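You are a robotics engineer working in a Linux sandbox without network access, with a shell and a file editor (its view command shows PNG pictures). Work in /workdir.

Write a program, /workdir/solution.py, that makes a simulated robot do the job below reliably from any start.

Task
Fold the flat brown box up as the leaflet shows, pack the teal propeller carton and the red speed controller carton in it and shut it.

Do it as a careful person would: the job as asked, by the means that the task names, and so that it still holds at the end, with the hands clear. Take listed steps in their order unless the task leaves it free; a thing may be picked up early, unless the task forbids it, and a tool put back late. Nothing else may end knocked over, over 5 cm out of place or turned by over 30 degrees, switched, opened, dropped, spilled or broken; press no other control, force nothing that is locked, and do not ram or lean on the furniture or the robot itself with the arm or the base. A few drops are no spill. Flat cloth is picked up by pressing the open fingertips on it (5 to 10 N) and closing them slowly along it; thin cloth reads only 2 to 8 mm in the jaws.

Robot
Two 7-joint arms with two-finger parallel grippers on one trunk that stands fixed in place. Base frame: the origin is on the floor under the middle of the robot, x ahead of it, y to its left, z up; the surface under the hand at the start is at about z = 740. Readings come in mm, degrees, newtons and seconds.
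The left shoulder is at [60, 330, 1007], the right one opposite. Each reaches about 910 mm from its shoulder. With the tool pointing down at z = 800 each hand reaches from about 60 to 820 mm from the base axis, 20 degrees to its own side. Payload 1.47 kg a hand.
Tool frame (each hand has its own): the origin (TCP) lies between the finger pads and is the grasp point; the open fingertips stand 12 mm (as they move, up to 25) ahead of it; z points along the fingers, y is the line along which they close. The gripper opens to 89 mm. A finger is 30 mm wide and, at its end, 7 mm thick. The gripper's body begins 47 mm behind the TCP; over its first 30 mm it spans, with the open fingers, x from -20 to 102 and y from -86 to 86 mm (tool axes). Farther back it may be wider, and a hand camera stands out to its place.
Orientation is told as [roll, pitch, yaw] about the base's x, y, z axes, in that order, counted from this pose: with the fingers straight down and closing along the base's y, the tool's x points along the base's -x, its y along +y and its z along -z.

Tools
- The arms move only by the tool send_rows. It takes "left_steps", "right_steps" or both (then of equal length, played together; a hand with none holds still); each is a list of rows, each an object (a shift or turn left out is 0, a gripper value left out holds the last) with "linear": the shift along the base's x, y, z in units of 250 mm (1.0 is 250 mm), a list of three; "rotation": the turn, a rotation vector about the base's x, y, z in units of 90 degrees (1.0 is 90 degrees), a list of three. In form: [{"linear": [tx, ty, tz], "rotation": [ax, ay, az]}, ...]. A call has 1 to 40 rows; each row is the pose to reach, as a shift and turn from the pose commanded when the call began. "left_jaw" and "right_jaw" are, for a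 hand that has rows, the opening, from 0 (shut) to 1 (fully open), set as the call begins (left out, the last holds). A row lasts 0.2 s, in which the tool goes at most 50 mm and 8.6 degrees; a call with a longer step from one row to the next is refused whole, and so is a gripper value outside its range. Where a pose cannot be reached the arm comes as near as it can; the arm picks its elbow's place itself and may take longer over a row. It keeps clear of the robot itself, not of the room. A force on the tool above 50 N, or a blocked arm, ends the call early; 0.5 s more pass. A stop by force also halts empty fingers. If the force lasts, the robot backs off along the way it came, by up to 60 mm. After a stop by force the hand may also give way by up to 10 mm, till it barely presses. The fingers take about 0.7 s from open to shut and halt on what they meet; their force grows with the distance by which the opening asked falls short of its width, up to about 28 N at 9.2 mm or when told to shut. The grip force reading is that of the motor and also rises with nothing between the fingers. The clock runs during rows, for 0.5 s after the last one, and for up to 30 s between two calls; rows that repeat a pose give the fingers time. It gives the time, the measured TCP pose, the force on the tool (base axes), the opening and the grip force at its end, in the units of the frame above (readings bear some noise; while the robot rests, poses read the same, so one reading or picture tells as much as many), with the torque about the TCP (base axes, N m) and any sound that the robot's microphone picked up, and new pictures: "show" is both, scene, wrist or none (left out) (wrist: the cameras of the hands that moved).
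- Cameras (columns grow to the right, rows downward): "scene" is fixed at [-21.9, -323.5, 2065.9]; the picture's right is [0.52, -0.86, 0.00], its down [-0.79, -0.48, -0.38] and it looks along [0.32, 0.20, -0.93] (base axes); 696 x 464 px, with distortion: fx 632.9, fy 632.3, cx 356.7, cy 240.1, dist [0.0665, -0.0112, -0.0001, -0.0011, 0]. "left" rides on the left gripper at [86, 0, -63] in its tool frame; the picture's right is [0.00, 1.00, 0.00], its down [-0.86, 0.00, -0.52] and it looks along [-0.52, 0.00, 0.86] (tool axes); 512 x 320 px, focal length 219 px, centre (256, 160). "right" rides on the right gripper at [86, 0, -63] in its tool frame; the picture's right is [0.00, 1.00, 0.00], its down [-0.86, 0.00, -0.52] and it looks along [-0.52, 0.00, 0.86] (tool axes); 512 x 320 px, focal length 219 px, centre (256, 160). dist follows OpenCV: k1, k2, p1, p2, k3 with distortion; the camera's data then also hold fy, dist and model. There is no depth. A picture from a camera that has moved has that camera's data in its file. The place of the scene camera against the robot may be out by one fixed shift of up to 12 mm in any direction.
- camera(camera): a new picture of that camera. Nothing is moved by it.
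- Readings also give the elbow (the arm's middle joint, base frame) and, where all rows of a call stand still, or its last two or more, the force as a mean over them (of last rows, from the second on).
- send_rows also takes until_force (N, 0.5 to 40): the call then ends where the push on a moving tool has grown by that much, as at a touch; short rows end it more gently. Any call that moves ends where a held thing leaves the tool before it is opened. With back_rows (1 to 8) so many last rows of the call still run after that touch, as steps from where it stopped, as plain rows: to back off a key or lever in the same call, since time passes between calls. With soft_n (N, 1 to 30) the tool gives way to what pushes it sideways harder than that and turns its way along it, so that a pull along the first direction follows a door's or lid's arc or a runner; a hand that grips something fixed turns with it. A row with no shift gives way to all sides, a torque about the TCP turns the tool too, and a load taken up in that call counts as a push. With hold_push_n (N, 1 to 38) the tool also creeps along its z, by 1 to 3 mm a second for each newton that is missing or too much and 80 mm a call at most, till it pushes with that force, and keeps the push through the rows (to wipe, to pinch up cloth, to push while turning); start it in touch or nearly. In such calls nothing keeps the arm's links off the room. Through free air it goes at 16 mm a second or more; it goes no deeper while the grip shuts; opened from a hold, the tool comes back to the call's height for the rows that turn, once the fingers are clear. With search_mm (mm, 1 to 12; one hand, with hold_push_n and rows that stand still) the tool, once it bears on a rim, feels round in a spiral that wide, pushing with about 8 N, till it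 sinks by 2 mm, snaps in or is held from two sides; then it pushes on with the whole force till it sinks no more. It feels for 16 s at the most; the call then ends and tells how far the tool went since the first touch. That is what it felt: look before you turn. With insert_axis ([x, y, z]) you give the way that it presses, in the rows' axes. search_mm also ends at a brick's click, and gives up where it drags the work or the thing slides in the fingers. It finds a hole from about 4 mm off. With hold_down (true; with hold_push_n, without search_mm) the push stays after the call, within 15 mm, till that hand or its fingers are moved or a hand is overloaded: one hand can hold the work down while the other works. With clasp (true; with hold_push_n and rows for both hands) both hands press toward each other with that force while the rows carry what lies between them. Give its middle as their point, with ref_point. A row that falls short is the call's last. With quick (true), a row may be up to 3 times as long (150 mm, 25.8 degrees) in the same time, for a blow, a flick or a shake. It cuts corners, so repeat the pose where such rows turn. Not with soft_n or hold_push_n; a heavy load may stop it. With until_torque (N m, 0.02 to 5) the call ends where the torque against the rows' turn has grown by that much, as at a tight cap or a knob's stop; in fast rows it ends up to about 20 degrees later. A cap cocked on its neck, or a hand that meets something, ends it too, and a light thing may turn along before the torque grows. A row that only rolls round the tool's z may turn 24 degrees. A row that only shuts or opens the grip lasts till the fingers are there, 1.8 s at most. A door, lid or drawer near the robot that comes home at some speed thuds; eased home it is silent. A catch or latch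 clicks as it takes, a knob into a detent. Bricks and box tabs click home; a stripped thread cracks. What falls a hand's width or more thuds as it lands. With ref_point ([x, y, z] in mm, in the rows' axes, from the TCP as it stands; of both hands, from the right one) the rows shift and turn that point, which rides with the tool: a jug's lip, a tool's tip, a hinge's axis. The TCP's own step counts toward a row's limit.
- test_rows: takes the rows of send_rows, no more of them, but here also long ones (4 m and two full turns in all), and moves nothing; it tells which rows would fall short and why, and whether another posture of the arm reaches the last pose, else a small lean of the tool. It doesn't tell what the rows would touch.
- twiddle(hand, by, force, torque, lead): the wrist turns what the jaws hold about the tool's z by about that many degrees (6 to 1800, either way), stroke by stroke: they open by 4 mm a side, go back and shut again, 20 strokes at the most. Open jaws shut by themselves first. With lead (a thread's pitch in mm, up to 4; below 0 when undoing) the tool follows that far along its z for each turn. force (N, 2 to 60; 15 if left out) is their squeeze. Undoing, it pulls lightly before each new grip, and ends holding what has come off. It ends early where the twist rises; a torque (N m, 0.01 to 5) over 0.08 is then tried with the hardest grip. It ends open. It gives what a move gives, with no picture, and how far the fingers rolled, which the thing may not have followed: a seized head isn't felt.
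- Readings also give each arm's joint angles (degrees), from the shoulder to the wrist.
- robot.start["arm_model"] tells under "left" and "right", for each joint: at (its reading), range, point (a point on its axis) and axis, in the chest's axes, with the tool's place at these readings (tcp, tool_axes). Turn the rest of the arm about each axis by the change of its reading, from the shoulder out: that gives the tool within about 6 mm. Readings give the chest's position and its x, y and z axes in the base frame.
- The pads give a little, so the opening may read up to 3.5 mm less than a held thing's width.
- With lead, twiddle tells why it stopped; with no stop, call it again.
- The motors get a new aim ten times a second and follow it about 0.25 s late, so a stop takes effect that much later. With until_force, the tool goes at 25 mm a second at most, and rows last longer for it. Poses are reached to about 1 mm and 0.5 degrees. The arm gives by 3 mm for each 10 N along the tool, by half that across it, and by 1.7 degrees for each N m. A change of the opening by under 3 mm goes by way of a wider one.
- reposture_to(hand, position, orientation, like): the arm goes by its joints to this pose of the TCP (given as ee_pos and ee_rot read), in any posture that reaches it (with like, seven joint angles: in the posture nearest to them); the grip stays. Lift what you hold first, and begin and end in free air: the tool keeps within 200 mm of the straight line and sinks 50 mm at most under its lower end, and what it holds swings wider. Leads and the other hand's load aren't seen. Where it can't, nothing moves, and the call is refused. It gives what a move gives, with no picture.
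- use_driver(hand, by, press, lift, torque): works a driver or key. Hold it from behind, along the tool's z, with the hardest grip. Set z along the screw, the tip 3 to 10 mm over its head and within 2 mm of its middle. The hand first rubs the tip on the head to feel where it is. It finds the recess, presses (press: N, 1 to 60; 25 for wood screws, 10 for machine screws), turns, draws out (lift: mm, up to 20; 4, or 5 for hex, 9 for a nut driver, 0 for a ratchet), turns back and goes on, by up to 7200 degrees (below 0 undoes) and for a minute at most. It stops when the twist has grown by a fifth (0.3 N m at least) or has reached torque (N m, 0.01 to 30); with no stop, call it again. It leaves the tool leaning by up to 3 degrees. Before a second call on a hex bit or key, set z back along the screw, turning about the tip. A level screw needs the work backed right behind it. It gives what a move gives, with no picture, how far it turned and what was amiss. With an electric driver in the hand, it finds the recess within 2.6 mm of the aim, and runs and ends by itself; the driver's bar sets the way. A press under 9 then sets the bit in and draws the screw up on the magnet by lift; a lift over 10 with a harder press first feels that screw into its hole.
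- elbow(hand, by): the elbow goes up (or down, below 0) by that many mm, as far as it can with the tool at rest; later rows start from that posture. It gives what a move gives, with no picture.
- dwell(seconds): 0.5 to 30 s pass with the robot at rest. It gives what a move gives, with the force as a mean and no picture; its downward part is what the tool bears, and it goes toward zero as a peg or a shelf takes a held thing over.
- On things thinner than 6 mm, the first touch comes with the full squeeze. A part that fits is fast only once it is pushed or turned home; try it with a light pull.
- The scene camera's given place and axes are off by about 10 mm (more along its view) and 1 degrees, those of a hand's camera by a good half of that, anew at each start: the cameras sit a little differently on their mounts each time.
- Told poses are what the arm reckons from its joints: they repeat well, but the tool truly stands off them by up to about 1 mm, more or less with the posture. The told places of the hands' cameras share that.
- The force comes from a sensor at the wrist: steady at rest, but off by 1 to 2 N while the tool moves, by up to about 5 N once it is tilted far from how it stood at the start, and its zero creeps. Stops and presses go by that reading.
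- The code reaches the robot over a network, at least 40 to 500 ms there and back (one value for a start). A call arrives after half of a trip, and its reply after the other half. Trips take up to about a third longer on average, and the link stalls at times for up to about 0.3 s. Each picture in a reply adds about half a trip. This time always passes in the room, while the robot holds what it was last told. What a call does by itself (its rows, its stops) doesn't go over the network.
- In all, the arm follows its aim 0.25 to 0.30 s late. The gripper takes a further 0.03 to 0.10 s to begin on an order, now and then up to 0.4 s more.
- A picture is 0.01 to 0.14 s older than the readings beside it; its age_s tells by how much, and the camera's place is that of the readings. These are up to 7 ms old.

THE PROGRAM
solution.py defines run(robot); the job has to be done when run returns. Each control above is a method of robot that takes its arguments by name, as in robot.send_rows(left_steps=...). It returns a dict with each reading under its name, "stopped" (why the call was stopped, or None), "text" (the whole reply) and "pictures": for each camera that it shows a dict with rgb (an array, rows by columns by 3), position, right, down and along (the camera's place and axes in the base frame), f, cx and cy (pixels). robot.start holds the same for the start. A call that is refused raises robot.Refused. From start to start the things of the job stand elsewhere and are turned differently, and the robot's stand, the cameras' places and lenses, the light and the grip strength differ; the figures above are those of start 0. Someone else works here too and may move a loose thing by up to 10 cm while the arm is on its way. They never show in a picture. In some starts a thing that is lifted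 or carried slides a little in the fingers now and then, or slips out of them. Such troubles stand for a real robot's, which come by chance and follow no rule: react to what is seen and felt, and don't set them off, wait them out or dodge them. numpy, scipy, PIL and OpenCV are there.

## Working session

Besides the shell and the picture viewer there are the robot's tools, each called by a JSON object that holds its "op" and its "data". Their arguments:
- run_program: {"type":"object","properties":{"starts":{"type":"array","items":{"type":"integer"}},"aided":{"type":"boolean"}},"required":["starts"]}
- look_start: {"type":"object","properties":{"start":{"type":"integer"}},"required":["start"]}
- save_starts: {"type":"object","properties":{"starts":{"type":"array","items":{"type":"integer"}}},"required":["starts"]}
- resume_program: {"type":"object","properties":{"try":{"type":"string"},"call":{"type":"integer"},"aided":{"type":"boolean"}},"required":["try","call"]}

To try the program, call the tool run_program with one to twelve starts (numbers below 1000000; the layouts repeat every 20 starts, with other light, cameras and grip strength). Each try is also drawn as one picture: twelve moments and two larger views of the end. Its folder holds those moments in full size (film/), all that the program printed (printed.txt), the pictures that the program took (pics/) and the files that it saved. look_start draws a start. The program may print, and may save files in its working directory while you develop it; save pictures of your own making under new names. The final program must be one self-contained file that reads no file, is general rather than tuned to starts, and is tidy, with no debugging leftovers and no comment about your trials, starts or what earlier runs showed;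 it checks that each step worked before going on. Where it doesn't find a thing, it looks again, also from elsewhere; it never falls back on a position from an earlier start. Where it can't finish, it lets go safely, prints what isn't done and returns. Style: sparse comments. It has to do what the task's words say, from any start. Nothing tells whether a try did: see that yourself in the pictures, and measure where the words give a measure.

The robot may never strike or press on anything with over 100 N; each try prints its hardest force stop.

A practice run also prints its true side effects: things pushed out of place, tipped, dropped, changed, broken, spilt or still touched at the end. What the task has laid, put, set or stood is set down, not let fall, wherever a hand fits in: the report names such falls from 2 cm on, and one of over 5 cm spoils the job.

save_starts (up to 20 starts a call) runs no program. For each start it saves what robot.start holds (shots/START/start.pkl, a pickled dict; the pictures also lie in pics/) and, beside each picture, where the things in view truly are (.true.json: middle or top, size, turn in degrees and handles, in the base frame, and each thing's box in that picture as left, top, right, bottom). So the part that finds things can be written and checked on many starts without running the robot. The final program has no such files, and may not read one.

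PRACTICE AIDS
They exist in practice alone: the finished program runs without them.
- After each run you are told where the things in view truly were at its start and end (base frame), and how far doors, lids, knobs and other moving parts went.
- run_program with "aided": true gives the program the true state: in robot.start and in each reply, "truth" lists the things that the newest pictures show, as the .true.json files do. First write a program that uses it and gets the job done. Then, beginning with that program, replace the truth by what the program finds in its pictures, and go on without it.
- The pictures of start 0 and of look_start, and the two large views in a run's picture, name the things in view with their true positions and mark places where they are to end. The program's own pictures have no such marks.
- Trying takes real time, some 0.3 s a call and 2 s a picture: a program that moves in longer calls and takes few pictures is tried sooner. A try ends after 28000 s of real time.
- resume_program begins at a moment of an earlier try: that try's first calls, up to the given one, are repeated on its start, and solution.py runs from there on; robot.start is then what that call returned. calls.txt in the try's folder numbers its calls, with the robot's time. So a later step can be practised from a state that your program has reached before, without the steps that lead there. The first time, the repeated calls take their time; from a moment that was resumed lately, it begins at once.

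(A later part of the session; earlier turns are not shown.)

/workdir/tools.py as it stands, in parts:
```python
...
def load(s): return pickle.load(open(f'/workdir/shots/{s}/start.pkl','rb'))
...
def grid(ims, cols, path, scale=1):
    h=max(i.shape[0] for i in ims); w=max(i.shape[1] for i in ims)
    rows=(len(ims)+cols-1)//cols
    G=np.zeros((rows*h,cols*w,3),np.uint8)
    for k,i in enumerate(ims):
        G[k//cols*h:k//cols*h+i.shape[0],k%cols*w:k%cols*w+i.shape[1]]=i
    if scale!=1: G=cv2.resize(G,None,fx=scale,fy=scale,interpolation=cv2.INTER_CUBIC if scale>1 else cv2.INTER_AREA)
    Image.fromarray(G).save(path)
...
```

```bash
cd /workdir; cat src/40_job.py
```

```text
class Job(Sight):
    # ---- making room ----

    def plan_place(self):
        """Where both hands can reach all of the blank: clear of the bench's edge, or well over it."""
        x = min(self.edge + 165, self.limit - 195)
        if x < self.edge + 152 or x > 500:
            x = self.edge + 98
        most = np.interp(x, (420, 460, 500, 540), (235, 200, 160, 115))
        y = self.box.origin[1]
        if self.end_of("left") == 1:
            return Frame((x, np.clip(y, 50, min(most, 120)), self.table), Y)
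        for carton in self.cartons.values():
            if abs(carton.frame.origin[0] - x) < 170:
                y = max(y, carton.corners()[:, 1].max() + LID_END + 52)
        return Frame((x, np.clip(y, min(130, most), most), self.table), -Y)

    def make_room(self, place):
        taken = np.vstack([f.point(OUTLINE) for f in (self.box, place)])
        for name in sorted(CARTONS, key=lambda n: self.cartons[n].frame.origin[1]):
            for _ in range(3):
                carton = self.cartons[name]
                if gap(carton.corners(), taken) > 42:
                    break
                rest = [c.corners() for n, c in self.cartons.items() if n != name]
                here = carton.frame.origin
                spots = [vec(x, y, here[2]) for x in np.arange(self.edge + 90, min(self.limit - 90, 660), 15)
                         for y in np.arange(-380, -100, 15)]
                for spot in sorted(spots, key=lambda s: np.linalg.norm(s - here)):
                    there = carton.corners() + spot - here
                    if gap(there, taken) > 58 and all(gap(there, c) > 40 for c in rest):
                        break
                else:
                    raise Unfinished("there is no room for the box")
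                clear = all(gap(np.vstack([there, carton.corners()]), c) > 25 for c in rest)
                if self.pick(name):
                    lift = (8 if clear else 30) * Z
                    self.move("right", [self.shifted("right", lift), self.shifted("right", lift + spot - here)], mm=25)
                    self.set_down(lift[2])
                self.find_carton(name, spot)

    def shove(self, start, way, path, jaw):
        """Pushes the blank by its edge at start, first toward way, through the frames in path."""
        start, way = vec(*start), vec(*way)
        middle = self.box.point(start)
        h = "left" if middle[1] + path[-1].point(start)[1] > 0 else "right"
        self.park(other(h))
        cam = way if self.box.way(way) @ (3, 1 if h == "left" else -1, 0) > 0 else -way
        lean = 0.0
        if abs(way[0]) > 0.5 and self.box.way(way)[0] < 0:
            lean = 18.0
        c, s = along(lean)
        at = lambda f, back, z: self.tip((*(start - way * (15 * c + back)), z + 15 * s * (lean > 0)), cam, lean * way, jaw, frame=f)
        self.fly(h, at(self.box, 14, 8), jaw)
        z = self.feel(h, lambda z: at(self.box, 14, z), 0)
        z = 0.8 if z is None else z + 1
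        self.log("bench", h, z)
        if z < 3:
            self.move(h, [at(self.box, 14, z)] + [at(f, 0, z) for f in [self.box] + path], mm=12, hold=1)
            self.move(h, at(path[-1], 6, z + 2), mm=10)
        self.log("shoved", h)
        self.move(h, self.shifted(h, 70 * Z))

    def square_up(self, place):
        """Pushes the blank to its place, one end after the other while it is askew."""
        ends = ((-90.0, SIDE + WALL), (212.0, WING + WING_DEPTH))
        for _ in range(9):
            box = self.box
            need = [place.origin[0] - box.point((0, v))[0] for v, _ in ends]
            dx, dy = (place.origin - box.origin)[:2]
            print("square", dx, dy, box.skew(), need)
            if abs(box.skew()) > 3.5:
                k = int(np.argmax(np.abs(need)))
                if need[k] > 0 > need[1 - k] + 10:
                    k = 1 - k
                (v, half), pivot = ends[k], box.point((0, ends[1 - k][0]))
                arm = box.point((0, v)) - pivot
                sweep = math.asin(np.clip((arm[0] + need[k]) / np.linalg.norm(arm), -0.7, 0.7)) - math.asin(unit(arm)[0])
                turns = [turn(Z, -math.degrees(sweep) * np.sign(arm[1]) * s) for s in (0.33, 0.67, 1)]
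                path = [Frame(pivot + T @ (box.origin - pivot), T @ box.axes[:, 1]) for T in turns]
                self.shove((-np.sign(need[k]) * half, v), (np.sign(need[k]), 0), path, 0)
            elif abs(dx) > 9:
                self.shove((-np.sign(dx) * (SIDE + WALL), 60), (np.sign(dx), 0), [Frame(box.origin + dx * X, place.axes[:, 1])], 80)
            elif abs(dy) > 15:
                way = np.sign(box.axes[1, 1] * dy)
                self.shove((0, FRONT_END - 3 if way > 0 else LID_END), (0, way), [place], 80)
            else:
                return
            self.find_blank()
        raise Unfinished("the blank could not be pushed to where both hands reach it")

    # ---- holding ----

    def hold(self, h, spot):
        """One hand presses the box down at a place v on the card, or on the front wall; the other one looks."""
        e, eye = self.end_of(h), other(h)
        for _ in range(3):
            self.track(eye)
            if spot == "wall":
                held = self.press(h, lambda z: self.tip((0, -79, z), (0, -1), (0, -25)), RIM, 28)
            else:
                start = 70 if spot > LID else 11
                held = self.press(h, lambda z: self.tip((0, spot, z), (1, 0), (0, 30 * e)), CARD, 28, start)
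            if held:
                if spot != "wall" and spot > LID:
                    self.stage = "lid"
                return self.track(eye)
            self.stand_by(h)
        raise Unfinished("the box could not be held down")

    # ---- folding ----

    def pry(self, h, hinge, out, length, cam, angle, preload=14.0):
        """Lifts a flat flap by pressing a pad on its edge, far enough to leave it standing off the bench."""
        hinge, out, jaw = vec(*hinge), vec(*out), 40.0
        at = lambda r, z: self.tip((*(hinge + out * r), z), cam, 7 * out, jaw, out)
        self.fly(h, at(length + 8, 7), jaw)
        free = self.felt(h)
        z = self.feel(h, lambda z: at(length + 8, z), 0)
        z = 0.8 if z is None else z + 0.2
        self.log("bench", h, z)
        r, push = length + 2, 0.0
        while push < preload - 2 and r > length - 24:
            r -= min(9.0, (preload - push) * 0.7)
            self.move(h, at(r, z - 0.3), mm=4, hold=1)
            push = (self.felt(h) - free)[:2] @ out
        self.log("preload", h, r - length, push)
        edge = r + push * 0.6 - length

        def arc(deg):
            (c, s), crease = along(deg), 4.0 * min(1, deg / 10)
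            return at(edge + length * c - 0.6 * (push * c + crease * s), z + length * s - 0.3 * (push * s - crease * c))

        for a, b, mm in ((0, 15, 2), (15, 30, 3), (30, angle, 4)):
            self.move(h, [arc(t) for t in np.linspace(a, b, 5)[1:]], mm=mm)
        borne = np.linalg.norm(self.felt(h) - free)
        self.log("pried", h, borne)
        self.move(h, [arc(angle * 0.7), at(length + 8, length * along(angle * 0.45)[1])], mm=8)
        return borne > 5

    def sweep(self, h, hinge, out, length, cam, to, limit=20.0):
        """Carries the edge of a flap that stands off the bench on a pad, then pushes it over with the fingertip."""
        hinge, out, jaw = vec(*hinge), vec(*out), 40.0
        at = lambda r, z: self.tip((*(hinge + out * r), z), cam, 7 * out, jaw, out)
        arm = length - 9

        def on(deg):
            c, s = along(deg)
            if deg <= 90:
                return at(length * c + 1.5 * s - np.interp(deg, (30, 90), (7, 3)), max(4, length * s - 10.5))
            return at(arm * c + 1.5 * s - 2, 1.5 + arm * s - 1.5 * c)

        self.fly(h, at(length + 8, 5), jaw, over=90)
        free = self.felt(h)
        degs = list(np.arange(22, to, 12)) + [to]
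        self.move(h, [on(d) for d in degs], mm=9, hold=1)
        for _ in range(5):
            high = self.above(h, on(to))
            if high < 0.7 or np.linalg.norm(self.felt(h) - free) > limit - 3:
                break
            self.move(h, self.shifted(h, self.box.way((*(-out * high * 0.4), -min(high * 1.3, 5)))), mm=3, hold=1)
        borne = np.linalg.norm(self.felt(h) - free)
        self.log("swept", h, borne)
        self.move(h, [on(d) for d in degs[::-1] if d >= 90] + [on(70), at(length * 0.8, length + 30)], mm=14)
        self.log("back", h)
        return borne > 1.5

    def fold(self, h, what, pry_at, sweep_at, out, length, cam, to):
        """Folds a flat flap far past upright, so that it springs back to about where it belongs."""
        for preload in (14, 17, 20):
            self.pry(h, pry_at, out, length, cam, 52, preload)
            self.track(h)
            if self.sweep(h, sweep_at, out, length, cam, to):
                return
        raise Unfinished(f"{what} could not be folded up")

    def sides(self):
        e = self.end_of("left")
        self.hold("right", -16 * e)
        for s in (1, -1):
            self.fold("left", "a side", (s * SIDE, 10 * e), (s * SIDE, 30 * e), (s, 0), WALL, (0, e), 163)
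            self.stage = "side" if s > 0 else "sides"

    def ear(self, h, s):
        """Pushes an ear inward and pinches it against its side wall."""
        e = self.end_of(h)
        at = lambda du, dv, z=16, jaw=0: self.tip((s * (SIDE + du), e * (EAR + dv), z), (0, e), jaw=jaw)
        self.fly(h, at(47, 14), 0)
        self.move(h, [at(32, 28), at(0, 36), at(-12, 34)], mm=10)
        self.log("ear1", h)
        self.move(h, at(-10, 26, jaw=60), jaw=60, hold=2)
        self.move(h, [at(-10, -5, jaw=60), at(-3, -32, jaw=60)], mm=8)
        self.move(h, at(-1.5, -32, jaw=10), jaw=0, hold=5)
        pinched = self.arms.width(h)
        self.move(h, at(-3, -32, jaw=18), jaw=18, hold=1)
        self.move(h, at(-3, -32, 80, jaw=18), mm=15)
        self.log("ear", h, pinched)
        return pinched > 5.5

    def ears(self):
        for h in HANDS:
            if h == "right":
                self.hold("left", 40 if self.end_of("left") == 1 else -16)
            for s in (1, -1):
                for _ in range(3):
                    self.track(h)
                    if self.ear(h, s):
                        break
                else:
                    raise Unfinished("an ear could not be folded in")
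        self.stage = "ears"

    def front(self):
        h = self.hand_at(-1)
        if other(h) not in self.pressing:
            self.hold(other(h), 40)
        for preload in (14, 17, 20):
            self.track(h)
            if self.pry(h, (0, ROLL), (0, -1), 49, (1, 0), 65, preload):
                break
        else:
            raise Unfinished("the front wall could not be lifted")
        self.track(h)
        at = lambda v, z: self.tip((0, v, z), (1, 0), (0, -10), 40, (0, -1))
        self.fly(h, at(-185, 8), 40)
        self.move(h, [at(*p) for p in ((-168, 8), (-160, 20), (-150, 35), (-135, 52), (-115, 68), (-95, 78), (-76, 82), (-60, 80))], mm=6, hold=1)
        self.log("carried", h)
        self.move(h, [at(-100, 85), at(-150, 80), at(-160, 110)], mm=15)
        self.log("rest", h)
        for _ in range(3):
            if self.roll(h):
                self.stage = "tray"
                return
        raise Unfinished("the inner wall's tabs did not click into the base")

    def roll(self, h):
        """Rolls the inner wall over the ears and wedges it down; tells whether its tabs clicked."""
        at = lambda v, z: self.tip((0, v, z), (1, 0))
        self.fly(h, at(-165, 60), 0, over=125)
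        free = self.felt(h)
        self.arms.heard = []
        self.move(h, [at(*p) for p in ((-140, 60), (-115, 70), (-95, 78), (-75, 80), (-58, 79), (-46, 74))], mm=8)
        for v, z in ((-39, 66), (-43, 57), (-46, 49), (-45, 42), (-43, 34), (-46, 24), (-54, 18)):
            self.move(h, at(v, z), mm=5, hold=1)
            self.log("roll", h, v, z)
            if z > 30 and (self.felt(h) - free)[2] > 13:
                break
        else:
            for _ in range(14):
                _, out, down = self.felt(h) - free
                if self.arms.heard.count("click") > 1 or down > 35 or self.arms.last["stopped"]:
                    break
                lack = 13 + 0.3 * down - out
                v -= np.clip(lack * 0.9, -2, 8)
                z -= 3 if lack < 4 else 0
                self.move(h, at(v, z), mm=4, hold=1)
                self.log("wedge", h, v, z)
        self.move(h, [at(v + 4, z + 8), at(-36, max(z + 12, 40)), at(-40, 120)], mm=10)
        self.log("rolled", h, self.arms.heard)
        return "click" in self.arms.heard

    def swing(self, h, start, angles):
        """Grips the lid's flap and swings it about the back wall's foot, taut so that the lid stays straight."""
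        def at(t, taut, out=0.0):
            flap = np.interp(t, (10, 50), (65, 90))
            p = vec(BACK, CARD / 2) + (FLAP - BACK + taut) * along(t) + (15 + out) * along(flap)
            return self.tip((0, *p), (1, 0), (0, 90 - flap))

        self.fly(h, at(start, 0), 80, over=100 + 3 * start)
        self.move(h, at(start, 0), jaw=0, hold=4)
        self.log("flap", h, self.arms.width(h))
        held = self.arms.width(h) > 1.2
        if held:
            for leg in angles:
                self.move(h, [at(t, 4 if t > 0 else 0) for t in leg], mm=16, hold=1)
                self.log("swing", h, leg[-1])
            held, start = self.arms.width(h) > 1.2, angles[-1][-1]
        self.move(h, self.arms.cmd[h], jaw=50, hold=2)
        self.move(h, [at(start, 0, 20), at(start + 20, 15, 50)], mm=20)
        self.log("left", h)
        return held

    def back(self):
        """Raises the back wall with the lid, then lays the lid down again for its wings and flap."""
        h = self.hand_at(1)
        self.hold(other(h), 30)
        for preload in (14, 17, 20):
            self.pry(h, (0, FLAP), (0, 1), LID_END - FLAP, (1, 0), 55, preload)
            self.track(h)
            if self.swing(h, 0, [range(10, 91, 10), range(80, -1, -10)]):
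                self.stage = "open"
                return
        raise Unfinished("the back wall could not be raised")

    def lid(self):
        h = self.hand_at(1)
        self.hold(other(h), 158)
        for s in (1, -1):
            self.fold(h, "a lid wing", (s * WING, 198), (s * WING, 215), (s, 0), WING_DEPTH, (0, 1), 172)
        self.track(h)
        if not self.sweep(h, (0, FLAP), (0, 1), LID_END - FLAP, (1, 0), 133):
            self.fold(h, "the lid's flap", (0, FLAP), (0, FLAP), (0, 1), LID_END - FLAP, (1, 0), 133)
        self.stand_by(h)
        self.stand_by(other(h))
        self.stage = "open"

    # ---- packing ----

    def pick(self, name):
        """Grips a carton across its width with the right hand; tells whether it is held."""
        carton = self.find_carton(name)
        f, (_, width, height) = carton.frame, carton.size
        cam = min(((0, 1), (0, -1)), key=lambda c: abs(split("right", attitude(f.way(c)))[0] + 180))
        at = lambda z, jaw: self.tip((0, 0, z), cam, jaw=jaw, frame=f)
        self.fly("right", at(height + 25, width), min(89, width + 32), over=170)
        if self.move("right", at(3, width), mm=10):
            self.move("right", at(height + 60, width))
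            return False
        self.move("right", self.arms.cmd["right"], jaw=0, hold=3)
        self.log("gripped", "right", self.arms.width("right"))
        if abs(self.arms.width("right") - width + 1.5) < 5:
            return True
        self.move("right", self.arms.cmd["right"], jaw=min(89, width + 32), hold=2)
        self.move("right", at(height + 60, width))
        return False

    def set_down(self, height):
        """Lowers the held carton, which is about this high over its place, till it stands, and lets go."""
        h, width = "right", self.arms.width("right")
        if height > 14:
            self.move(h, self.shifted(h, (12 - height) * Z), mm=12)
        self.move(h, self.shifted(h, -(min(height, 12) + 4) * Z), mm=3, until_force=4)
        self.log("down", h, width)
        self.move(h, self.shifted(h, 1.5 * Z), jaw=width + 12, hold=2)
        self.move(h, self.shifted(h, 85 * Z), mm=25)

    def pack(self):
        h = "right"
        self.park("left")
        places = {"teal": ((32, 8), (0, -1)), "red": ((-35, 0), (1, 0))}
        for name, (spot, cam) in places.items():
            for _ in range(5):
                self.find_tray()
                if self.packed(name):
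                    break
                if not self.pick(name):
                    continue
                width = self.cartons[name].size[1]
                at = lambda z: self.tip((*spot, CARD + 3 + z), cam, jaw=width)
                self.move(h, self.route(h, at(RIM + 10), 175), mm=30)
                self.log("carried", h, self.arms.width(h))
                self.set_down(RIM + 10)
            else:
                raise Unfinished(f"the {name} carton is not in the box")

    # ---- shutting ----

    def shut(self):
        back, front = self.hand_at(1), self.hand_at(-1)
        self.hold(front, "wall")

        def behind(t, d=108.0, clear=0.0):
            if t <= 90:
                p = on_lid(t)
                return self.tip((0, p[0] + 16.5 + clear, max(p[1] - 35, 12)), (0, 1))
            return self.tip((0, *(on_lid(t, d) + 1.5 * along(t - 90) + (15, 0))), (0, 1))

        def tuck(v, z):
            return self.tip((0, *(vec(v, z) - 15 * along(25))), (0, -1), (0, -25))

        self.fly(back, behind(5, clear=22), 0, over=190)
        self.move(back, [behind(t) for t in range(10, 101, 5)], mm=15)
        self.log("upright", back)
        self.move(back, [behind(*p) for p in ((115, 90), (125, 75), (135, 60), (144, 52))], mm=7, hold=1)
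        self.log("over", back)
        self.pressing.discard(front)
        self.move(front, [self.shifted(front, self.box.way(d)) for d in ((0, -5, 11), (0, -45, 30))], mm=12)
        self.arms.cmd[front] = self.arms.pose(front)
        self.arms.go(**{back: [behind(152, 47), behind(160, 44)], front: tuck(-110, 82)}, mm=4, hold=1)
        self.log("low", back)
        self.move(front, [tuck(-88, 82), tuck(-61, 78)], mm=5, hold=1)
        self.log("tucked", front)
        self.arms.go(**{back: behind(174, 44), front: tuck(-61, 65)}, mm=2.5, hold=1)
        self.log("entered", back)
        top = lambda v, z: self.tip((0, v, z), (0, -1), (0, -3))
        self.move(front, [tuck(-95, 72), tuck(-95, 108), self.tip((0, -62, 100), (0, -1), (0, -20))], mm=15)
        self.move(front, self.tip((0, -62, RIM + 12), (0, -1), (0, -20)), mm=6)
        self.log("pressed", front)
        self.move(back, [self.shifted(back, self.box.way(d)) for d in ((0, 0, 15), (0, 120, 70))], mm=20)
        self.move(front, top(-64, RIM + 8), mm=4, deg=5)
        met = self.move(front, top(-64, RIM - 5), mm=2, until_force=8)
        self.log("home", front, self.above(front, top(-64, RIM)))
        self.move(front, top(-64, RIM + 60), mm=12)
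        self.log("free", front)
        self.stage = "shut"
        return met

    def work(self):
        self.survey()
        place = self.plan_place()
        print("place", place.origin)
        self.make_room(place)
        self.square_up(place)
        self.calibrate()
        self.sides()
        self.ears()
        self.front()
        self.back()
        self.lid()
        self.pack()
        self.shut()
        self.stand_by(self.hand_at(-1))
        self.track(self.hand_at(1))
        self.track(self.hand_at(-1))
```

```bash
cd /workdir; cat src/dbg.py src/exp.py; cat tools.py; cat last.sh logs.sh view.sh
```

```text
import pickle
SHORT={'left side':'sL','right side':'sR','left front ear':'efL','right front ear':'efR','left back ear':'ebL','right back ear':'ebR','front wall':'fw','wall top':'top','inner wall':'in','back wall':'bw','lid':'lid','left lid wing':'wL','right lid wing':'wR','lid flap':'flap'}
EDGES={(351,137):225,(425,166):285,(416,276):245,(540,258):390,(411,163):265,(624,290):430,(604,266):385,(454,142):300,(485,188):275,(470,155):315,(530,288):345,(393,163):210,(377,202):225,(502,211):305,(394,178):200,(523,57):315,(517,286):330,(429,166):275,(496,218):305,(484,307):285}
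DEEP=set(); SEEN={}; SHOTS=[]; SAID={}
def things(r): return {t['name'].replace('flat brown box ',''):t for t in r.get('truth',[])}
def angles(r):
    T=things(r); out=[]
    for k,s in SHORT.items():
        if k in T and abs(T[k]['now']-SAID.get(k,0))>=1.5: out.append(f"{s}={T[k]['now']:.0f}"); SAID[k]=T[k]['now']
    return ' '.join(out)
def true_frame(r):
    T=things(r); b=T['flat brown box']; c=vec(*b['centre']); c[2]=740
    return Frame(c,turn(Z,b['yaw'])@Y)
def notes(r): return [l[:170] for l in r['text'].split('\n') if any(w in l for w in ('short','leant','sound','click','heard','left the','slid','clear of'))]
def f1(v): return '['+' '.join(f'{x:.1f}' for x in v)+']'
def _log(self,tag,h,*more):
    r=self.arms.last
    if tag in DEEP: r=dict(r,truth=self.robot.camera(camera='scene')['truth']+r['truth'])
    p,R=self.arms.pose(h); b=things(r).get('flat brown box')
    print(f"{r['t']:.0f}s",tag,h[0],*[f'{m:.1f}' if isinstance(m,float) else m for m in more],(r['stopped'] or '')[:7],*((f1(self.box.local(p+reach(self.arms.width(h))*R[:,2])),'F',f1(self.felt(h))) if self.box else ()),angles(r),
          *(('box',f1(self.box.local(b['centre'])[:2]),round((b['yaw']-math.degrees(math.atan2(-self.box.axes[0,1],self.box.axes[1,1]))+180)%360-180),b['tilt'] or '') if b and self.box else ()))
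Hands.log=_log
def _picture(self,h):
    r=self.robot.camera(camera=h); pic=r['pictures'][h]; SEEN.update(things(r))
    SHOTS.append(dict(hand=h,stage=self.stage,pic=pic,pose=self.arms.pose(h),truth=r.get('truth'),t=self.arms.last['t'],pressing=set(self.pressing),guess=self.box and (self.box.origin,self.box.axes[:,1])))
    return pic
Hands.picture=_picture
def true_locate(self):
    self.box=true_frame({'truth':list(SEEN.values())})
def true_room(self):
    if not hasattr(self,'edge'):
        self.edge=EDGES[min(EDGES,key=lambda k:np.linalg.norm(self.box.origin[:2]-k))]; self.limit=self.edge+355; self.cartons={}
    for k,t in SEEN.items():
        for n in CARTONS:
            if k.startswith(n):
                a=t['yaw']+(0 if t['size'][0]>t['size'][1] else 90)
                self.cartons[n]=Carton(Frame(vec(*t['centre'])-10*Z,along(a)),CARTONS[n])
def quiet(f):
    import io,contextlib,traceback
    def g(robot):
        buf=io.StringIO(); SEEN.update(things(robot.start))
        try:
            with contextlib.redirect_stdout(buf):
                try: f(robot)
                except Exception: print(traceback.format_exc()[-700:])
        finally:
            buf.write(str({k:v for k,v in NEED.items() if v>600})+'\n')
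            open("log.txt","w").write(buf.getvalue()); pickle.dump(SHOTS,open("shots.pkl","wb"))
    return g
def resumed(robot,stage,pressing=()):
    j=Job(robot); j.stage=stage; j.pressing=set(pressing)
    for h in HANDS+('scene',): SEEN.update(things(robot.camera(camera=h)))
    true_locate(j); j.edge=275; j.limit=630; j.cartons={}; true_room(j)
    if 'teal' not in j.cartons: j.cartons['teal']=Carton(Frame((389,-320,740),along(-37)),CARTONS['teal'])
    return j
SH={'left':vec(60,330,1007),'right':vec(60,-330,1007)}; NEED={}
def need(h,p,R):
    f=p-247*R[:,2]-SH[h]; a=f@R[:,2]; r=np.linalg.norm(f-a*R[:,2])
    return math.hypot(a,r-76)
_go=Arms.go
def go2(self,*a,**k):
    import sys
    out=_go(self,*a,**k); f=sys._getframe(1)
    while f.f_code.co_name in ('move','fly','go'): f=f.f_back
    for h in HANDS:
        if k.get(h) is not None: NEED[f.f_code.co_name]=max(NEED.get(f.f_code.co_name,0),round(need(h,*self.cmd[h])))
    n=[l for l in notes(self.last) if 'click' not in l]
    if n or 'above 50' in self.last['text'] or 'blocked' in self.last['text']: print('  !',f"{self.last['t']:.0f}s",f.f_code.co_name,n,(self.last['stopped'] or '')[:90])
    return out
Arms.go=go2
@quiet
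def run(robot):
    DEEP.update(("swing","upright","entered","free"))
    Job(robot).work()
import pickle, json, numpy as np, cv2
from PIL import Image
def load(s): return pickle.load(open(f'/workdir/shots/{s}/start.pkl','rb'))
def truth(s):
    T={}
    for c in ('scene','left','right'):
        for t in json.load(open(f'/workdir/shots/{s}/pics/000_{c}.true.json'))['things']:
            T.setdefault(t['name'],t)
    return T
def grid(ims, cols, path, scale=1):
    h=max(i.shape[0] for i in ims); w=max(i.shape[1] for i in ims)
    rows=(len(ims)+cols-1)//cols
    G=np.zeros((rows*h,cols*w,3),np.uint8)
    for k,i in enumerate(ims):
        G[k//cols*h:k//cols*h+i.shape[0],k%cols*w:k%cols*w+i.shape[1]]=i
    if scale!=1: G=cv2.resize(G,None,fx=scale,fy=scale,interpolation=cv2.INTER_CUBIC if scale>1 else cv2.INTER_AREA)
    Image.fromarray(G).save(path)
def pic(path):
    c=json.load(open(path.replace('.png','.json'))); c={k:(np.array(v) if isinstance(v,list) else v) for k,v in c.items()}
    c['rgb']=np.array(Image.open(path).convert('RGB')); return c
def project(c,P):
    d=np.asarray(P,float)-c['position']; z=d@c['along']; x=d@c['right']/z; y=d@c['down']/z
    if 'dist' in c:
        k1,k2,p1,p2,k3=c['dist']; r=x*x+y*y; g=1+k1*r+k2*r*r+k3*r**3
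        x,y=x*g+2*p1*x*y+p2*(r+2*x*x), y*g+p1*(r+2*y*y)+2*p2*x*y
    return np.stack([c['f']*x+c['cx'], c.get('fy',c['f'])*y+c['cy']],-1)
def ortho(c,x0,x1,y0,y1,s,z=741):
    xs=np.arange(x1,x0,-s); ys=np.arange(y1,y0,-s)
    Xg,Yg=np.meshgrid(xs,ys,indexing='ij'); P=np.stack([Xg,Yg,np.full_like(Xg,z,dtype=float)],-1)
    uv=project(c,P).astype(np.float32)
    return cv2.remap(c['rgb'],uv[...,0],uv[...,1],cv2.INTER_CUBIC)
d=$(ls -d /workdir/runs/* | tail -1); cat $d/log.txt | cut -c1-${1:-260}; tail -5 $d/printed.txt | cut -c1-300
# logs.sh n pattern width : filtered logs of the newest n runs
for d in $(ls -d /workdir/runs/* | tail -$1); do echo "== $d"; grep -E "${2:-.}" $d/log.txt | cut -c1-${3:-170}; done
d=$(ls -d /workdir/runs/* | tail -1); cd /workdir; python3 -c "
from tools import *
import glob
ps=[p for p in sorted(glob.glob('$d/pics/*.png')) if any(k in p for k in '$1'.split(','))][-${2:-4}:]
print(ps)
grid([np.array(Image.open(p).convert('RGB')) for p in ps],${3:-2},'tmp/a.png',${4:-1})
"
```

```bash
cd /workdir; ls runs | tail -8; cat runs/046_start0/log.txt | cut -c1-150 | head -120
```

```text
045_start0
045_start4
045_start5
045_start7
046_start0
046_start4
046_start5
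046_start7
place [385.         163.26752308 740.        ]
20s gripped r 49.3  [17.6 369.4 3.2] F [-0.3 0.1 0.1]  box [0.0 0.0] 0 
23s down r 49.3 stopped [23.8 412.4 3.2] F [-0.2 0.0 0.6]  box [0.0 0.0] 0 
square 34.0 26.267523077636213 -7.016709298534876e-15 [np.float64(34.0), np.float64(34.0)]
37s bench l 0.8  [-165.0 60.1 -2.0] F [-0.1 0.2 -0.1]  box [0.0 0.0] 0 
40s shoved l  [-122.6 59.6 2.4] F [-0.1 0.1 0.2]  box [34.0 1.0] -1 
square 0.0 27.267523077636213 -0.9999999999999957 [np.float64(-1.5707165793555191), np.float64(3.699910164704079)]
55s bench r 1.1  [0.7 337.6 0.2] F [-0.9 1.1 4.4]  box [0.0 0.0] 0 
58s shoved r  [4.5 302.3 2.5] F [-0.2 0.0 0.0]  box [-1.5 -29.0] 1 
square 1.0 -1.7324769223637873 -7.016709298534876e-15 [np.float64(1.0), np.float64(1.0)]
113s touch r 4.5  [-0.0 15.9 4.6] F [-1.1 1.8 5.4]  box [1.0 -0.0] 0 
117s eased r  [0.9 14.6 3.8] F [0.3 -0.5 13.5]  box [1.0 -1.0] 0 
119s hold r  [1.1 14.0 3.3] F [-3.5 9.1 25.8]  box [1.0 -1.0] 0 
126s bench l 0.4  [124.8 -9.4 2.6] F [-0.4 -0.7 4.0]  box [0.0 0.0] 0 
130s preload l -13.0 13.5  [111.8 -11.7 5.5] F [13.4 -1.3 0.4] sL=3 box [-2.0 -1.0] 0 
137s pried l 9.0  [90.8 -12.1 42.8] F [7.6 -2.3 4.6] sL=55 box [-2.0 -2.0] 0 
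154s swept l 14.8  [31.8 -29.9 15.5] F [7.0 -1.6 14.0] sL=160 efL=-76 ebL=-75 box [0.0 0.0] 0 
157s back l  [106.5 -29.6 82.1] F [-0.3 -0.3 0.2] sL=87 efL=-37 ebL=-37 box [0.0 0.0] 0 
162s bench l 0.3  [-123.8 -10.3 2.5] F [-2.7 -3.5 9.6]  box [0.0 0.0] 0 
166s preload l -9.3 12.4  [-111.5 -11.1 2.6] F [-12.6 0.2 7.6]  box [2.0 -1.0] 0 
172s pried l 13.3  [-92.9 -12.8 38.2] F [-11.1 -4.7 5.8] sR=47 box [5.0 -2.0] 0 
188s swept l 18.8  [-27.1 -30.1 17.4] F [-8.8 -5.3 15.7] sR=160 efR=-76 ebR=-76 box [1.0 -1.0] 0 
191s back l  [-106.1 -29.3 81.7] F [-0.2 -0.2 0.1] sR=87 efR=-37 ebR=-37 box [1.0 -1.0] 0 
200s ear1 l  [75.2 -107.6 16.7] F [0.7 -0.9 -0.1] sL=91 efL=44 box [0.0 0.0] 0 
210s ear l 9.6  [83.7 -41.3 80.1] F [-0.2 -0.1 0.5] sL=84 efL=95 box [0.0 0.0] 0 
218s ear1 l  [-74.4 -107.4 15.2] F [-1.6 -0.4 0.6] sR=92 efR=46 box [0.0 0.0] 0 
227s ear l 9.6  [-83.6 -41.5 80.0] F [-0.0 -0.1 0.0] sR=85 efR=94 box [-1.0 0.0] 0 
241s touch l 4.3  [0.3 -15.6 4.4] F [-1.9 0.0 7.1]  box [0.0 0.0] 0 
245s eased l  [0.6 -15.4 3.5] F [-0.4 0.1 19.7]  box [0.0 1.0] 0 
247s hold l  [0.5 -15.4 3.3] F [-4.2 -5.0 30.4]  box [0.0 1.0] 0 
256s ear1 r  [74.4 106.7 16.0] F [1.0 0.4 0.3] sL=92 ebL=47 box [0.0 0.0] 0 
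266s ear r 9.3  [83.0 40.4 80.8] F [-0.2 0.3 0.4] sL=88 ebL=93 box [3.0 -0.0] -1 
276s ear1 r  [-73.9 107.2 15.6] F [-1.6 0.9 1.0] sR=92 ebR=46 box [0.0 0.0] 1 
285s ear r 9.9  [-83.8 41.1 80.1] F [-0.9 0.3 0.0] sR=87 ebR=95 box [-2.0 1.0] 1 
298s touch r 4.3  [0.5 38.4 4.3] F [-1.9 1.6 6.5]  box [1.0 -1.0] 0 
302s eased r  [0.7 38.3 3.8] F [-0.4 -0.4 15.1]  box [1.0 -1.0] 0 
304s hold r  [0.9 38.0 3.4] F [-4.4 8.7 27.2]  box [1.0 -1.0] 0 
314s bench l 0.4  [-0.1 -167.5 2.6] F [-3.1 -2.1 8.6]  box [0.0 0.0] 0 
317s preload l -7.0 15.8  [1.3 -157.9 2.8] F [-1.2 -16.1 4.9]  box [0.0 0.0] 0 
324s pried l 13.3  [1.2 -129.3 47.0] F [-3.3 -8.2 10.5] top=9 in=58 box [1.0 -0.0] 0 
341s carried l  [-0.2 -40.7 83.5] F [0.5 -1.0 2.0] fw=84 top=7 in=42 box [0.0 0.0] 0 
344s rest l  [-0.7 -141.0 112.9] F [-0.3 0.0 0.3] fw=40 top=1 in=28 box [0.0 0.0] 0 
353s roll l -39 66  [0.2 -39.3 66.9] F [-0.2 -2.5 2.9] fw=91 top=14 in=62 box [0.0 0.0] 0 
354s roll l -43 57  [0.2 -42.2 58.5] F [0.2 0.7 3.6] fw=87 in=80 box [0.0 0.0] 0 
356s roll l -46 49  [0.4 -45.2 50.1] F [-0.4 0.2 4.1] fw=85 top=13 in=97 box [0.0 0.0] 0 
357s roll l -45 42  [0.4 -43.8 43.2] F [-0.9 -0.1 4.0] fw=88 in=107 box [0.0 0.0] 0 
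359s roll l -43 34  [1.1 -42.2 35.3] F [-0.1 0.2 3.4] efR=92 in=118 box [0.0 0.0] 0 
360s roll l -46 24  [1.4 -43.9 26.3] F [-0.1 2.2 5.2] efL=90 efR=90 fw=90 top=11 in=132 box [0.0 0.0] 0 
362s roll l -54 18  [1.7 -48.4 22.4] F [-2.0 9.1 8.1] top=23 box [-0.0 -2.0] 0 
363s wedge l -59.5 18  [1.9 -53.4 20.6] F [0.3 10.9 3.9] sR=88 top=32 in=130 box [1.0 -4.0] 0 
365s wedge l -62.2 15  [1.9 -56.0 18.9] F [-0.3 10.2 6.5] top=40 in=128 box [1.0 -5.0] 0 
366s wedge l -66.2 15  [1.9 -59.7 17.9] F [0.5 12.1 4.3] top=47 in=126 box [1.0 -7.0] 0 
368s wedge l -68.0 12  [1.7 -61.7 16.2] F [-0.7 10.8 6.7] top=53 in=124 box [1.0 -7.0] 0 
369s wedge l -71.5 9  [2.5 -63.5 14.2] F [-1.6 15.8 8.7] top=58 in=121 box [1.0 -8.0] 0 
370s wedge l -71.1 6  [2.6 -63.8 12.6] F [-3.2 14.0 13.2] top=59 box [1.0 -8.0] 0 
372s wedge l -73.5 3  [2.7 -64.1 12.3] F [-6.1 19.2 19.3] top=61 in=118 box [1.0 -8.0] 0 
373s wedge l -72.9 0  [3.1 -64.2 11.1] F [-8.9 16.3 25.6] top=74 in=106 box [1.0 -8.0] 0 
374s wedge l -76.6 0  [3.5 -64.8 10.7] F [-8.3 22.6 24.2] top=76 in=104 box [1.0 -9.0] 0 
376s wedge l -74.6 -3  [3.9 -65.2 10.2] F [-10.8 17.0 30.8] top=81 in=100 box [1.0 -9.0] 0 
380s rolled l ['click', 'click']  [-0.7 -40.3 119.7] F [-0.4 -0.1 0.2] top=79 box [1.0 -9.0] 0 
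391s touch l 4.4  [-0.2 30.8 4.5] F [-1.0 0.1 7.6]  box [0.0 0.0] 0 
395s eased l  [0.1 31.0 3.4] F [1.4 0.6 18.1]  box [0.0 0.0] 0 
396s hold l  [0.2 31.0 3.2] F [-3.1 -4.7 29.9]  box [0.0 0.0] 0 
405s bench r 0.7  [-0.1 296.7 2.9] F [-2.7 1.0 6.6]  box [0.0 0.0] 0 
406s preload r -7.0 12.3  [0.4 287.8 3.2] F [0.4 12.1 3.1]  box [0.0 0.0] 0 
412s pried r 12.5  [-0.0 270.8 35.4] F [-1.8 10.1 8.1] flap=53 box [-0.0 -1.0] 0 
426s flap r 2.9  [0.0 275.8 15.2] F [-0.2 3.0 1.4] flap=65 box [0.0 1.0] 0 
432s swing r 90  [0.7 79.8 208.1] F [2.9 1.5 -18.3] bw=87 lid=4 flap=-0 box [1.0 3.0] -1 
439s swing r 0  [1.2 280.5 21.1] F [1.3 8.9 1.3] bw=3 lid=-2 flap=64 box [1.0 6.0] 0 
445s left r  [0.1 292.8 135.4] F [0.3 -0.2 0.3] bw=7 flap=32 box [1.0 5.0] 0 
458s touch l 4.7  [0.8 158.6 4.7] F [-1.5 -0.8 4.5] lid=0 box [-4.0 0.0] 0 9
463s eased l  [0.9 158.8 3.8] F [0.8 0.1 14.5]  box [-4.0 0.0] 0 9
464s hold l  [0.9 158.8 3.3] F [-5.5 -8.3 29.3]  box [-4.0 0.0] 0 9
471s bench r 0.5  [112.4 198.1 2.6] F [-0.3 0.8 4.0]  box [0.0 0.0] 0 9
474s preload r -10.2 12.3  [100.8 199.1 6.5] F [12.4 -1.6 0.5] wL=6 box [0.0 0.0] 0 9
480s pried r 7.5  [83.8 198.8 36.3] F [6.9 1.0 3.4] wL=55 box [0.0 0.0] 0 9
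492s swept r 4.0  [28.4 215.1 9.5] F [1.3 0.2 4.4] wL=172 box [0.0 0.0] 0 9
496s back r  [95.1 215.4 74.4] F [0.0 0.0 0.7] wL=94 box [0.0 0.0] 0 9
501s bench r 0.3  [-111.1 197.8 2.5] F [-1.3 2.4 8.8]  box [0.0 0.0] 0 9
502s preload r -7.0 13.0  [-102.5 197.7 2.8] F [-12.8 1.3 5.7]  box [0.0 0.0] 0 9
508s pried r 13.6  [-86.4 199.2 33.2] F [-11.3 3.4 7.2] bw=9 wR=49 box [1.0 1.0] 0 9
521s swept r 3.5  [-28.4 214.8 9.6] F [-2.0 0.2 3.3] wR=172 box [0.0 0.0] 0 9
525s back r  [-94.5 215.5 73.8] F [0.6 0.1 0.5] wR=94 box [0.0 0.0] 0 9
536s swept r 2.3  [0.5 226.0 27.8] F [-0.7 1.3 2.8] flap=134 box [0.0 0.0] 0 9
539s back r  [0.3 281.1 73.1] F [0.1 0.2 0.9] flap=72 box [0.0 0.0] 0 9
571s gripped r 39.1  [251.2 507.1 3.2] F [0.1 -0.2 0.5]  box [0.0 0.0] 0 
577s carried r 39.1  [31.8 7.1 68.4] F [0.0 -0.1 0.2] bw=10 box [0.0 0.0] 0 
581s down r 39.1 stopped [32.6 7.5 6.1] F [0.0 -0.2 0.9]  box [0.0 0.0] 0 
604s gripped r 49.3  [-9.4 445.9 2.6] F [0.4 0.3 0.5]  box [0.0 0.0] 0 
610s carried r 49.3  [-34.5 -0.8 68.1] F [0.0 0.0 0.4]  box [0.0 0.0] 0 
614s down r 49.3 stopped [-34.3 -0.5 5.9] F [-0.0 0.4 0.7]  box [0.0 -1.0] 0 
632s touch l 50.2  [0.9 -78.5 50.3] F [-3.0 -1.0 7.3]  box [1.0 0.0] 0 
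636s eased l  [2.0 -79.5 49.8] F [0.1 0.3 19.2]  box [1.0 0.0] 0 
638s hold l  [2.0 -78.6 49.5] F [-5.3 -3.4 30.6]  box [1.0 0.0] 0 
651s upright r  [-0.1 76.0 157.1] F [-0.1 1.1 0.7] bw=91 lid=9 box [-0.0 1.0] 0 
655s over r  [0.7 51.0 83.2] F [0.7 0.7 2.8] lid=52 box [-0.0 1.0] 0 
659s low r  [0.6 50.3 68.5] F [0.4 -0.5 3.4] lid=68 box [-0.0 1.0] 0 
662s tucked l  [-0.1 -73.9 71.2] F [0.1 -2.1 0.5] flap=104 box [-0.0 1.0] 0 
664s entered r  [0.6 48.2 61.2] F [-1.6 4.9 9.7] lid=77 flap=113 box [-0.0 1.0] 0 
670s pressed l  [0.3 -61.3 64.0] F [-0.1 -0.2 0.8] bw=88 lid=87 flap=92 box [0.0 0.0] 0 
676s home l 1.3 stopped [-0.1 -63.3 53.3] F [-0.3 -0.5 1.4] lid=92 flap=88 box [-0.0 1.0] 0 
678s free l  [-0.0 -63.3 112.0] F [-0.1 -0.1 0.7]  box [-0.0 1.0] 0 
{}
```

```bash
cd /workdir; python3 -c "
from tools import *
ims=[]
for s in (0,4,5,7):
    S=pickle.load(open(f'runs/046_start{s}/shots.pkl','rb'))
    print(s,len(S),[x['stage'][:2]+x['hand'][0] for x in S])
    ims+= [S[0]['pic']['rgb'],S[1]['pic']['rgb'],load(s)['pictures']['left']['rgb']]
grid(ims,3,'tmp/a.png')
"
```

```text
0 44 ['fll', 'flr', 'flr', 'flr', 'fll', 'fll', 'flr', 'flr', 'flr', 'fll', 'fll', 'fll', 'fll', 'fll', 'fll', 'sil', 'sil', 'sil', 'sir', 'sir', 'sir', 'sir', 'eal', 'eal', 'eal', 'eal', 'trr', 'trr', 'trr', 'opr', 'lir', 'lir', 'lir', 'lir', 'opr', 'opr', 'opr', 'opr', 'opr', 'opr', 'opr', 'opr', 'shr', 'shl']
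4 41 ['fll', 'flr', 'fll', 'fll', 'flr', 'flr', 'flr', 'fll', 'fll', 'fll', 'fll', 'fll', 'fll', 'sil', 'sil', 'sil', 'sil', 'sir', 'sir', 'sir', 'sir', 'ear', 'ear', 'trl', 'trl', 'trl', 'opl', 'lil', 'lil', 'lil', 'lil', 'opr', 'opr', 'opr', 'opr', 'opr', 'opr', 'opl', 'opl', 'shl', 'shr']
5 44 ['fll', 'flr', 'flr', 'flr', 'fll', 'fll', 'flr', 'flr', 'flr', 'fll', 'fll', 'fll', 'fll', 'fll', 'fll', 'sil', 'sil', 'sil', 'sir', 'sir', 'sir', 'sir', 'eal', 'eal', 'eal', 'eal', 'trr', 'trr', 'trr', 'opr', 'lir', 'lir', 'lir', 'lir', 'opr', 'opr', 'opr', 'opr', 'opr', 'opr', 'opr', 'opr', 'shr', 'shl']
7 17 ['fll', 'flr', 'fll', 'fll', 'fll', 'flr', 'flr', 'flr', 'fll', 'fll', 'fll', 'fll', 'fll', 'fll', 'sil', 'sil', 'sil']
```

View /workdir/tmp/a.png

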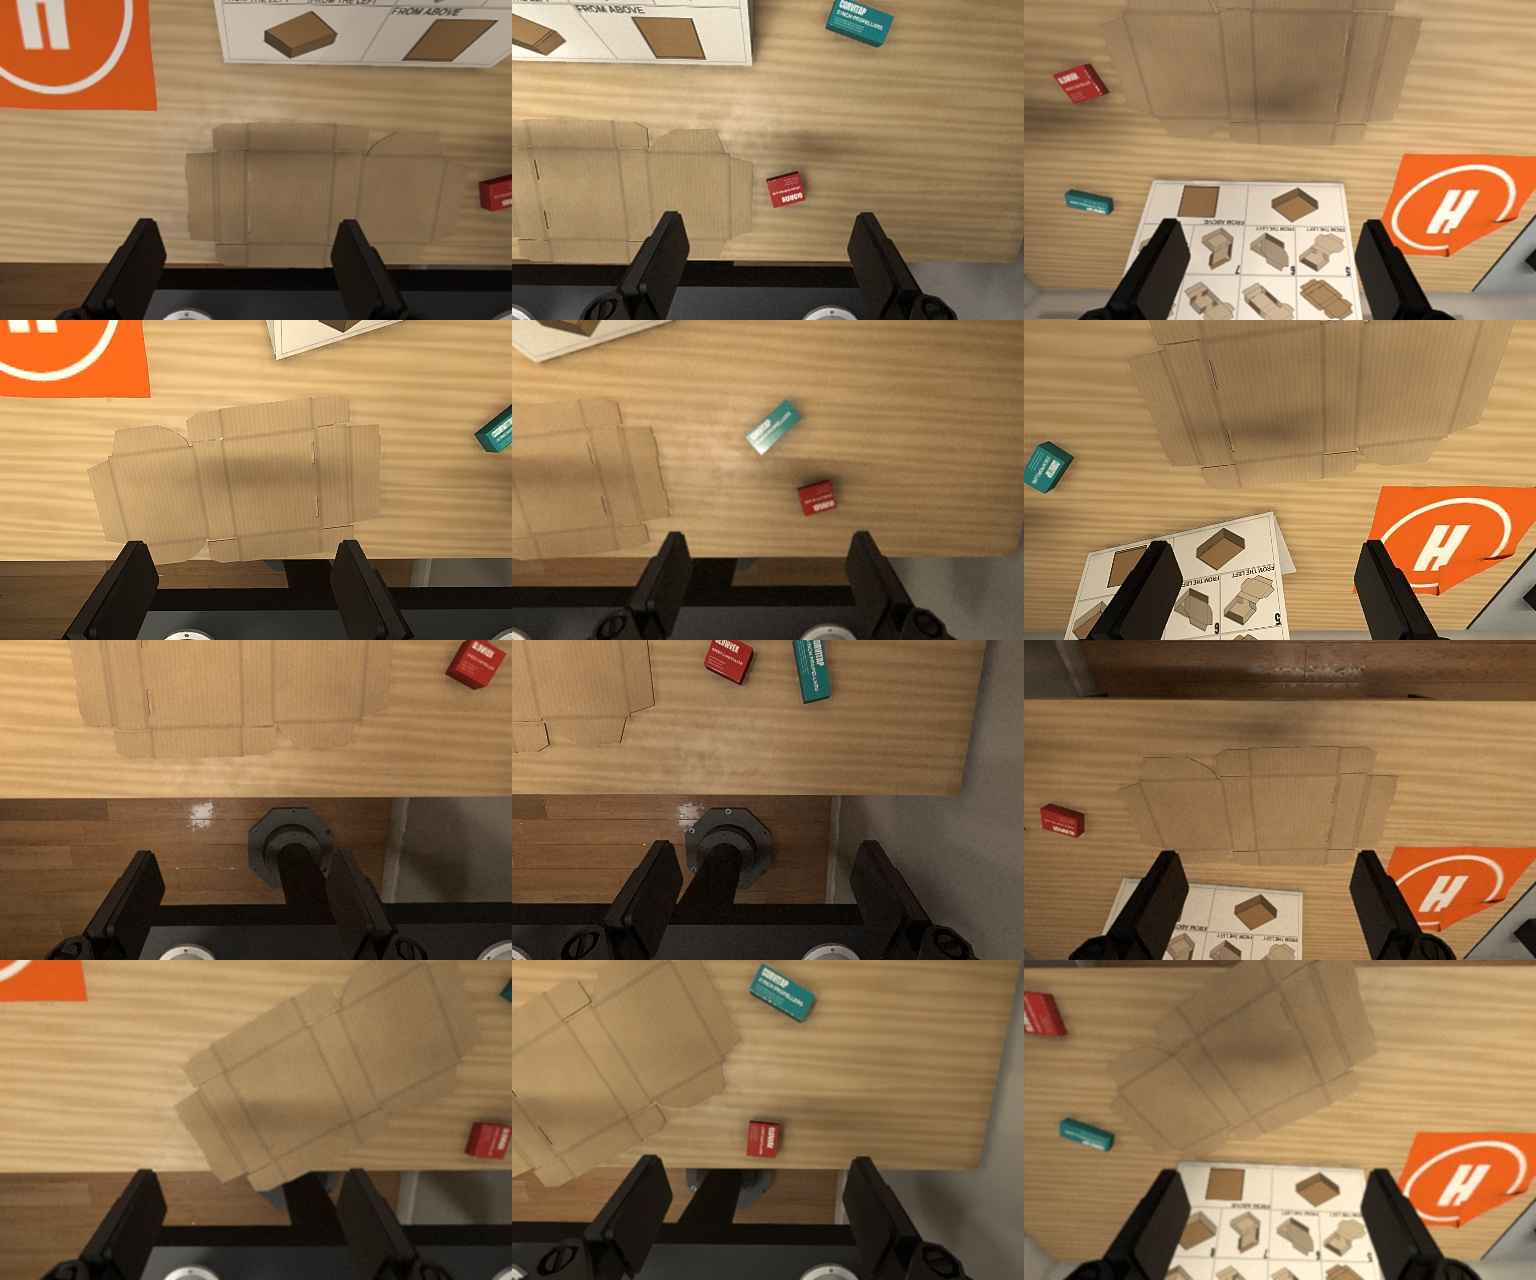

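```bash
cd /workdir; python3 -c "
from tools import *
S=pickle.load(open(f'runs/046_start5/shots.pkl','rb'))
ims=[]
for k in (13,14,15,18,19,21,23,25,26,28,29,30,32,33,34,38,40,41):
    im=S[k]['pic']['rgb'].copy(); cv2.putText(im,f\"{k} {S[k]['stage']} {S[k]['hand']}\",(5,18),0,0.6,(0,0,255),2); ims.append(im)
grid(ims,3,'tmp/a.png')
"
```

```text
(no output)
```

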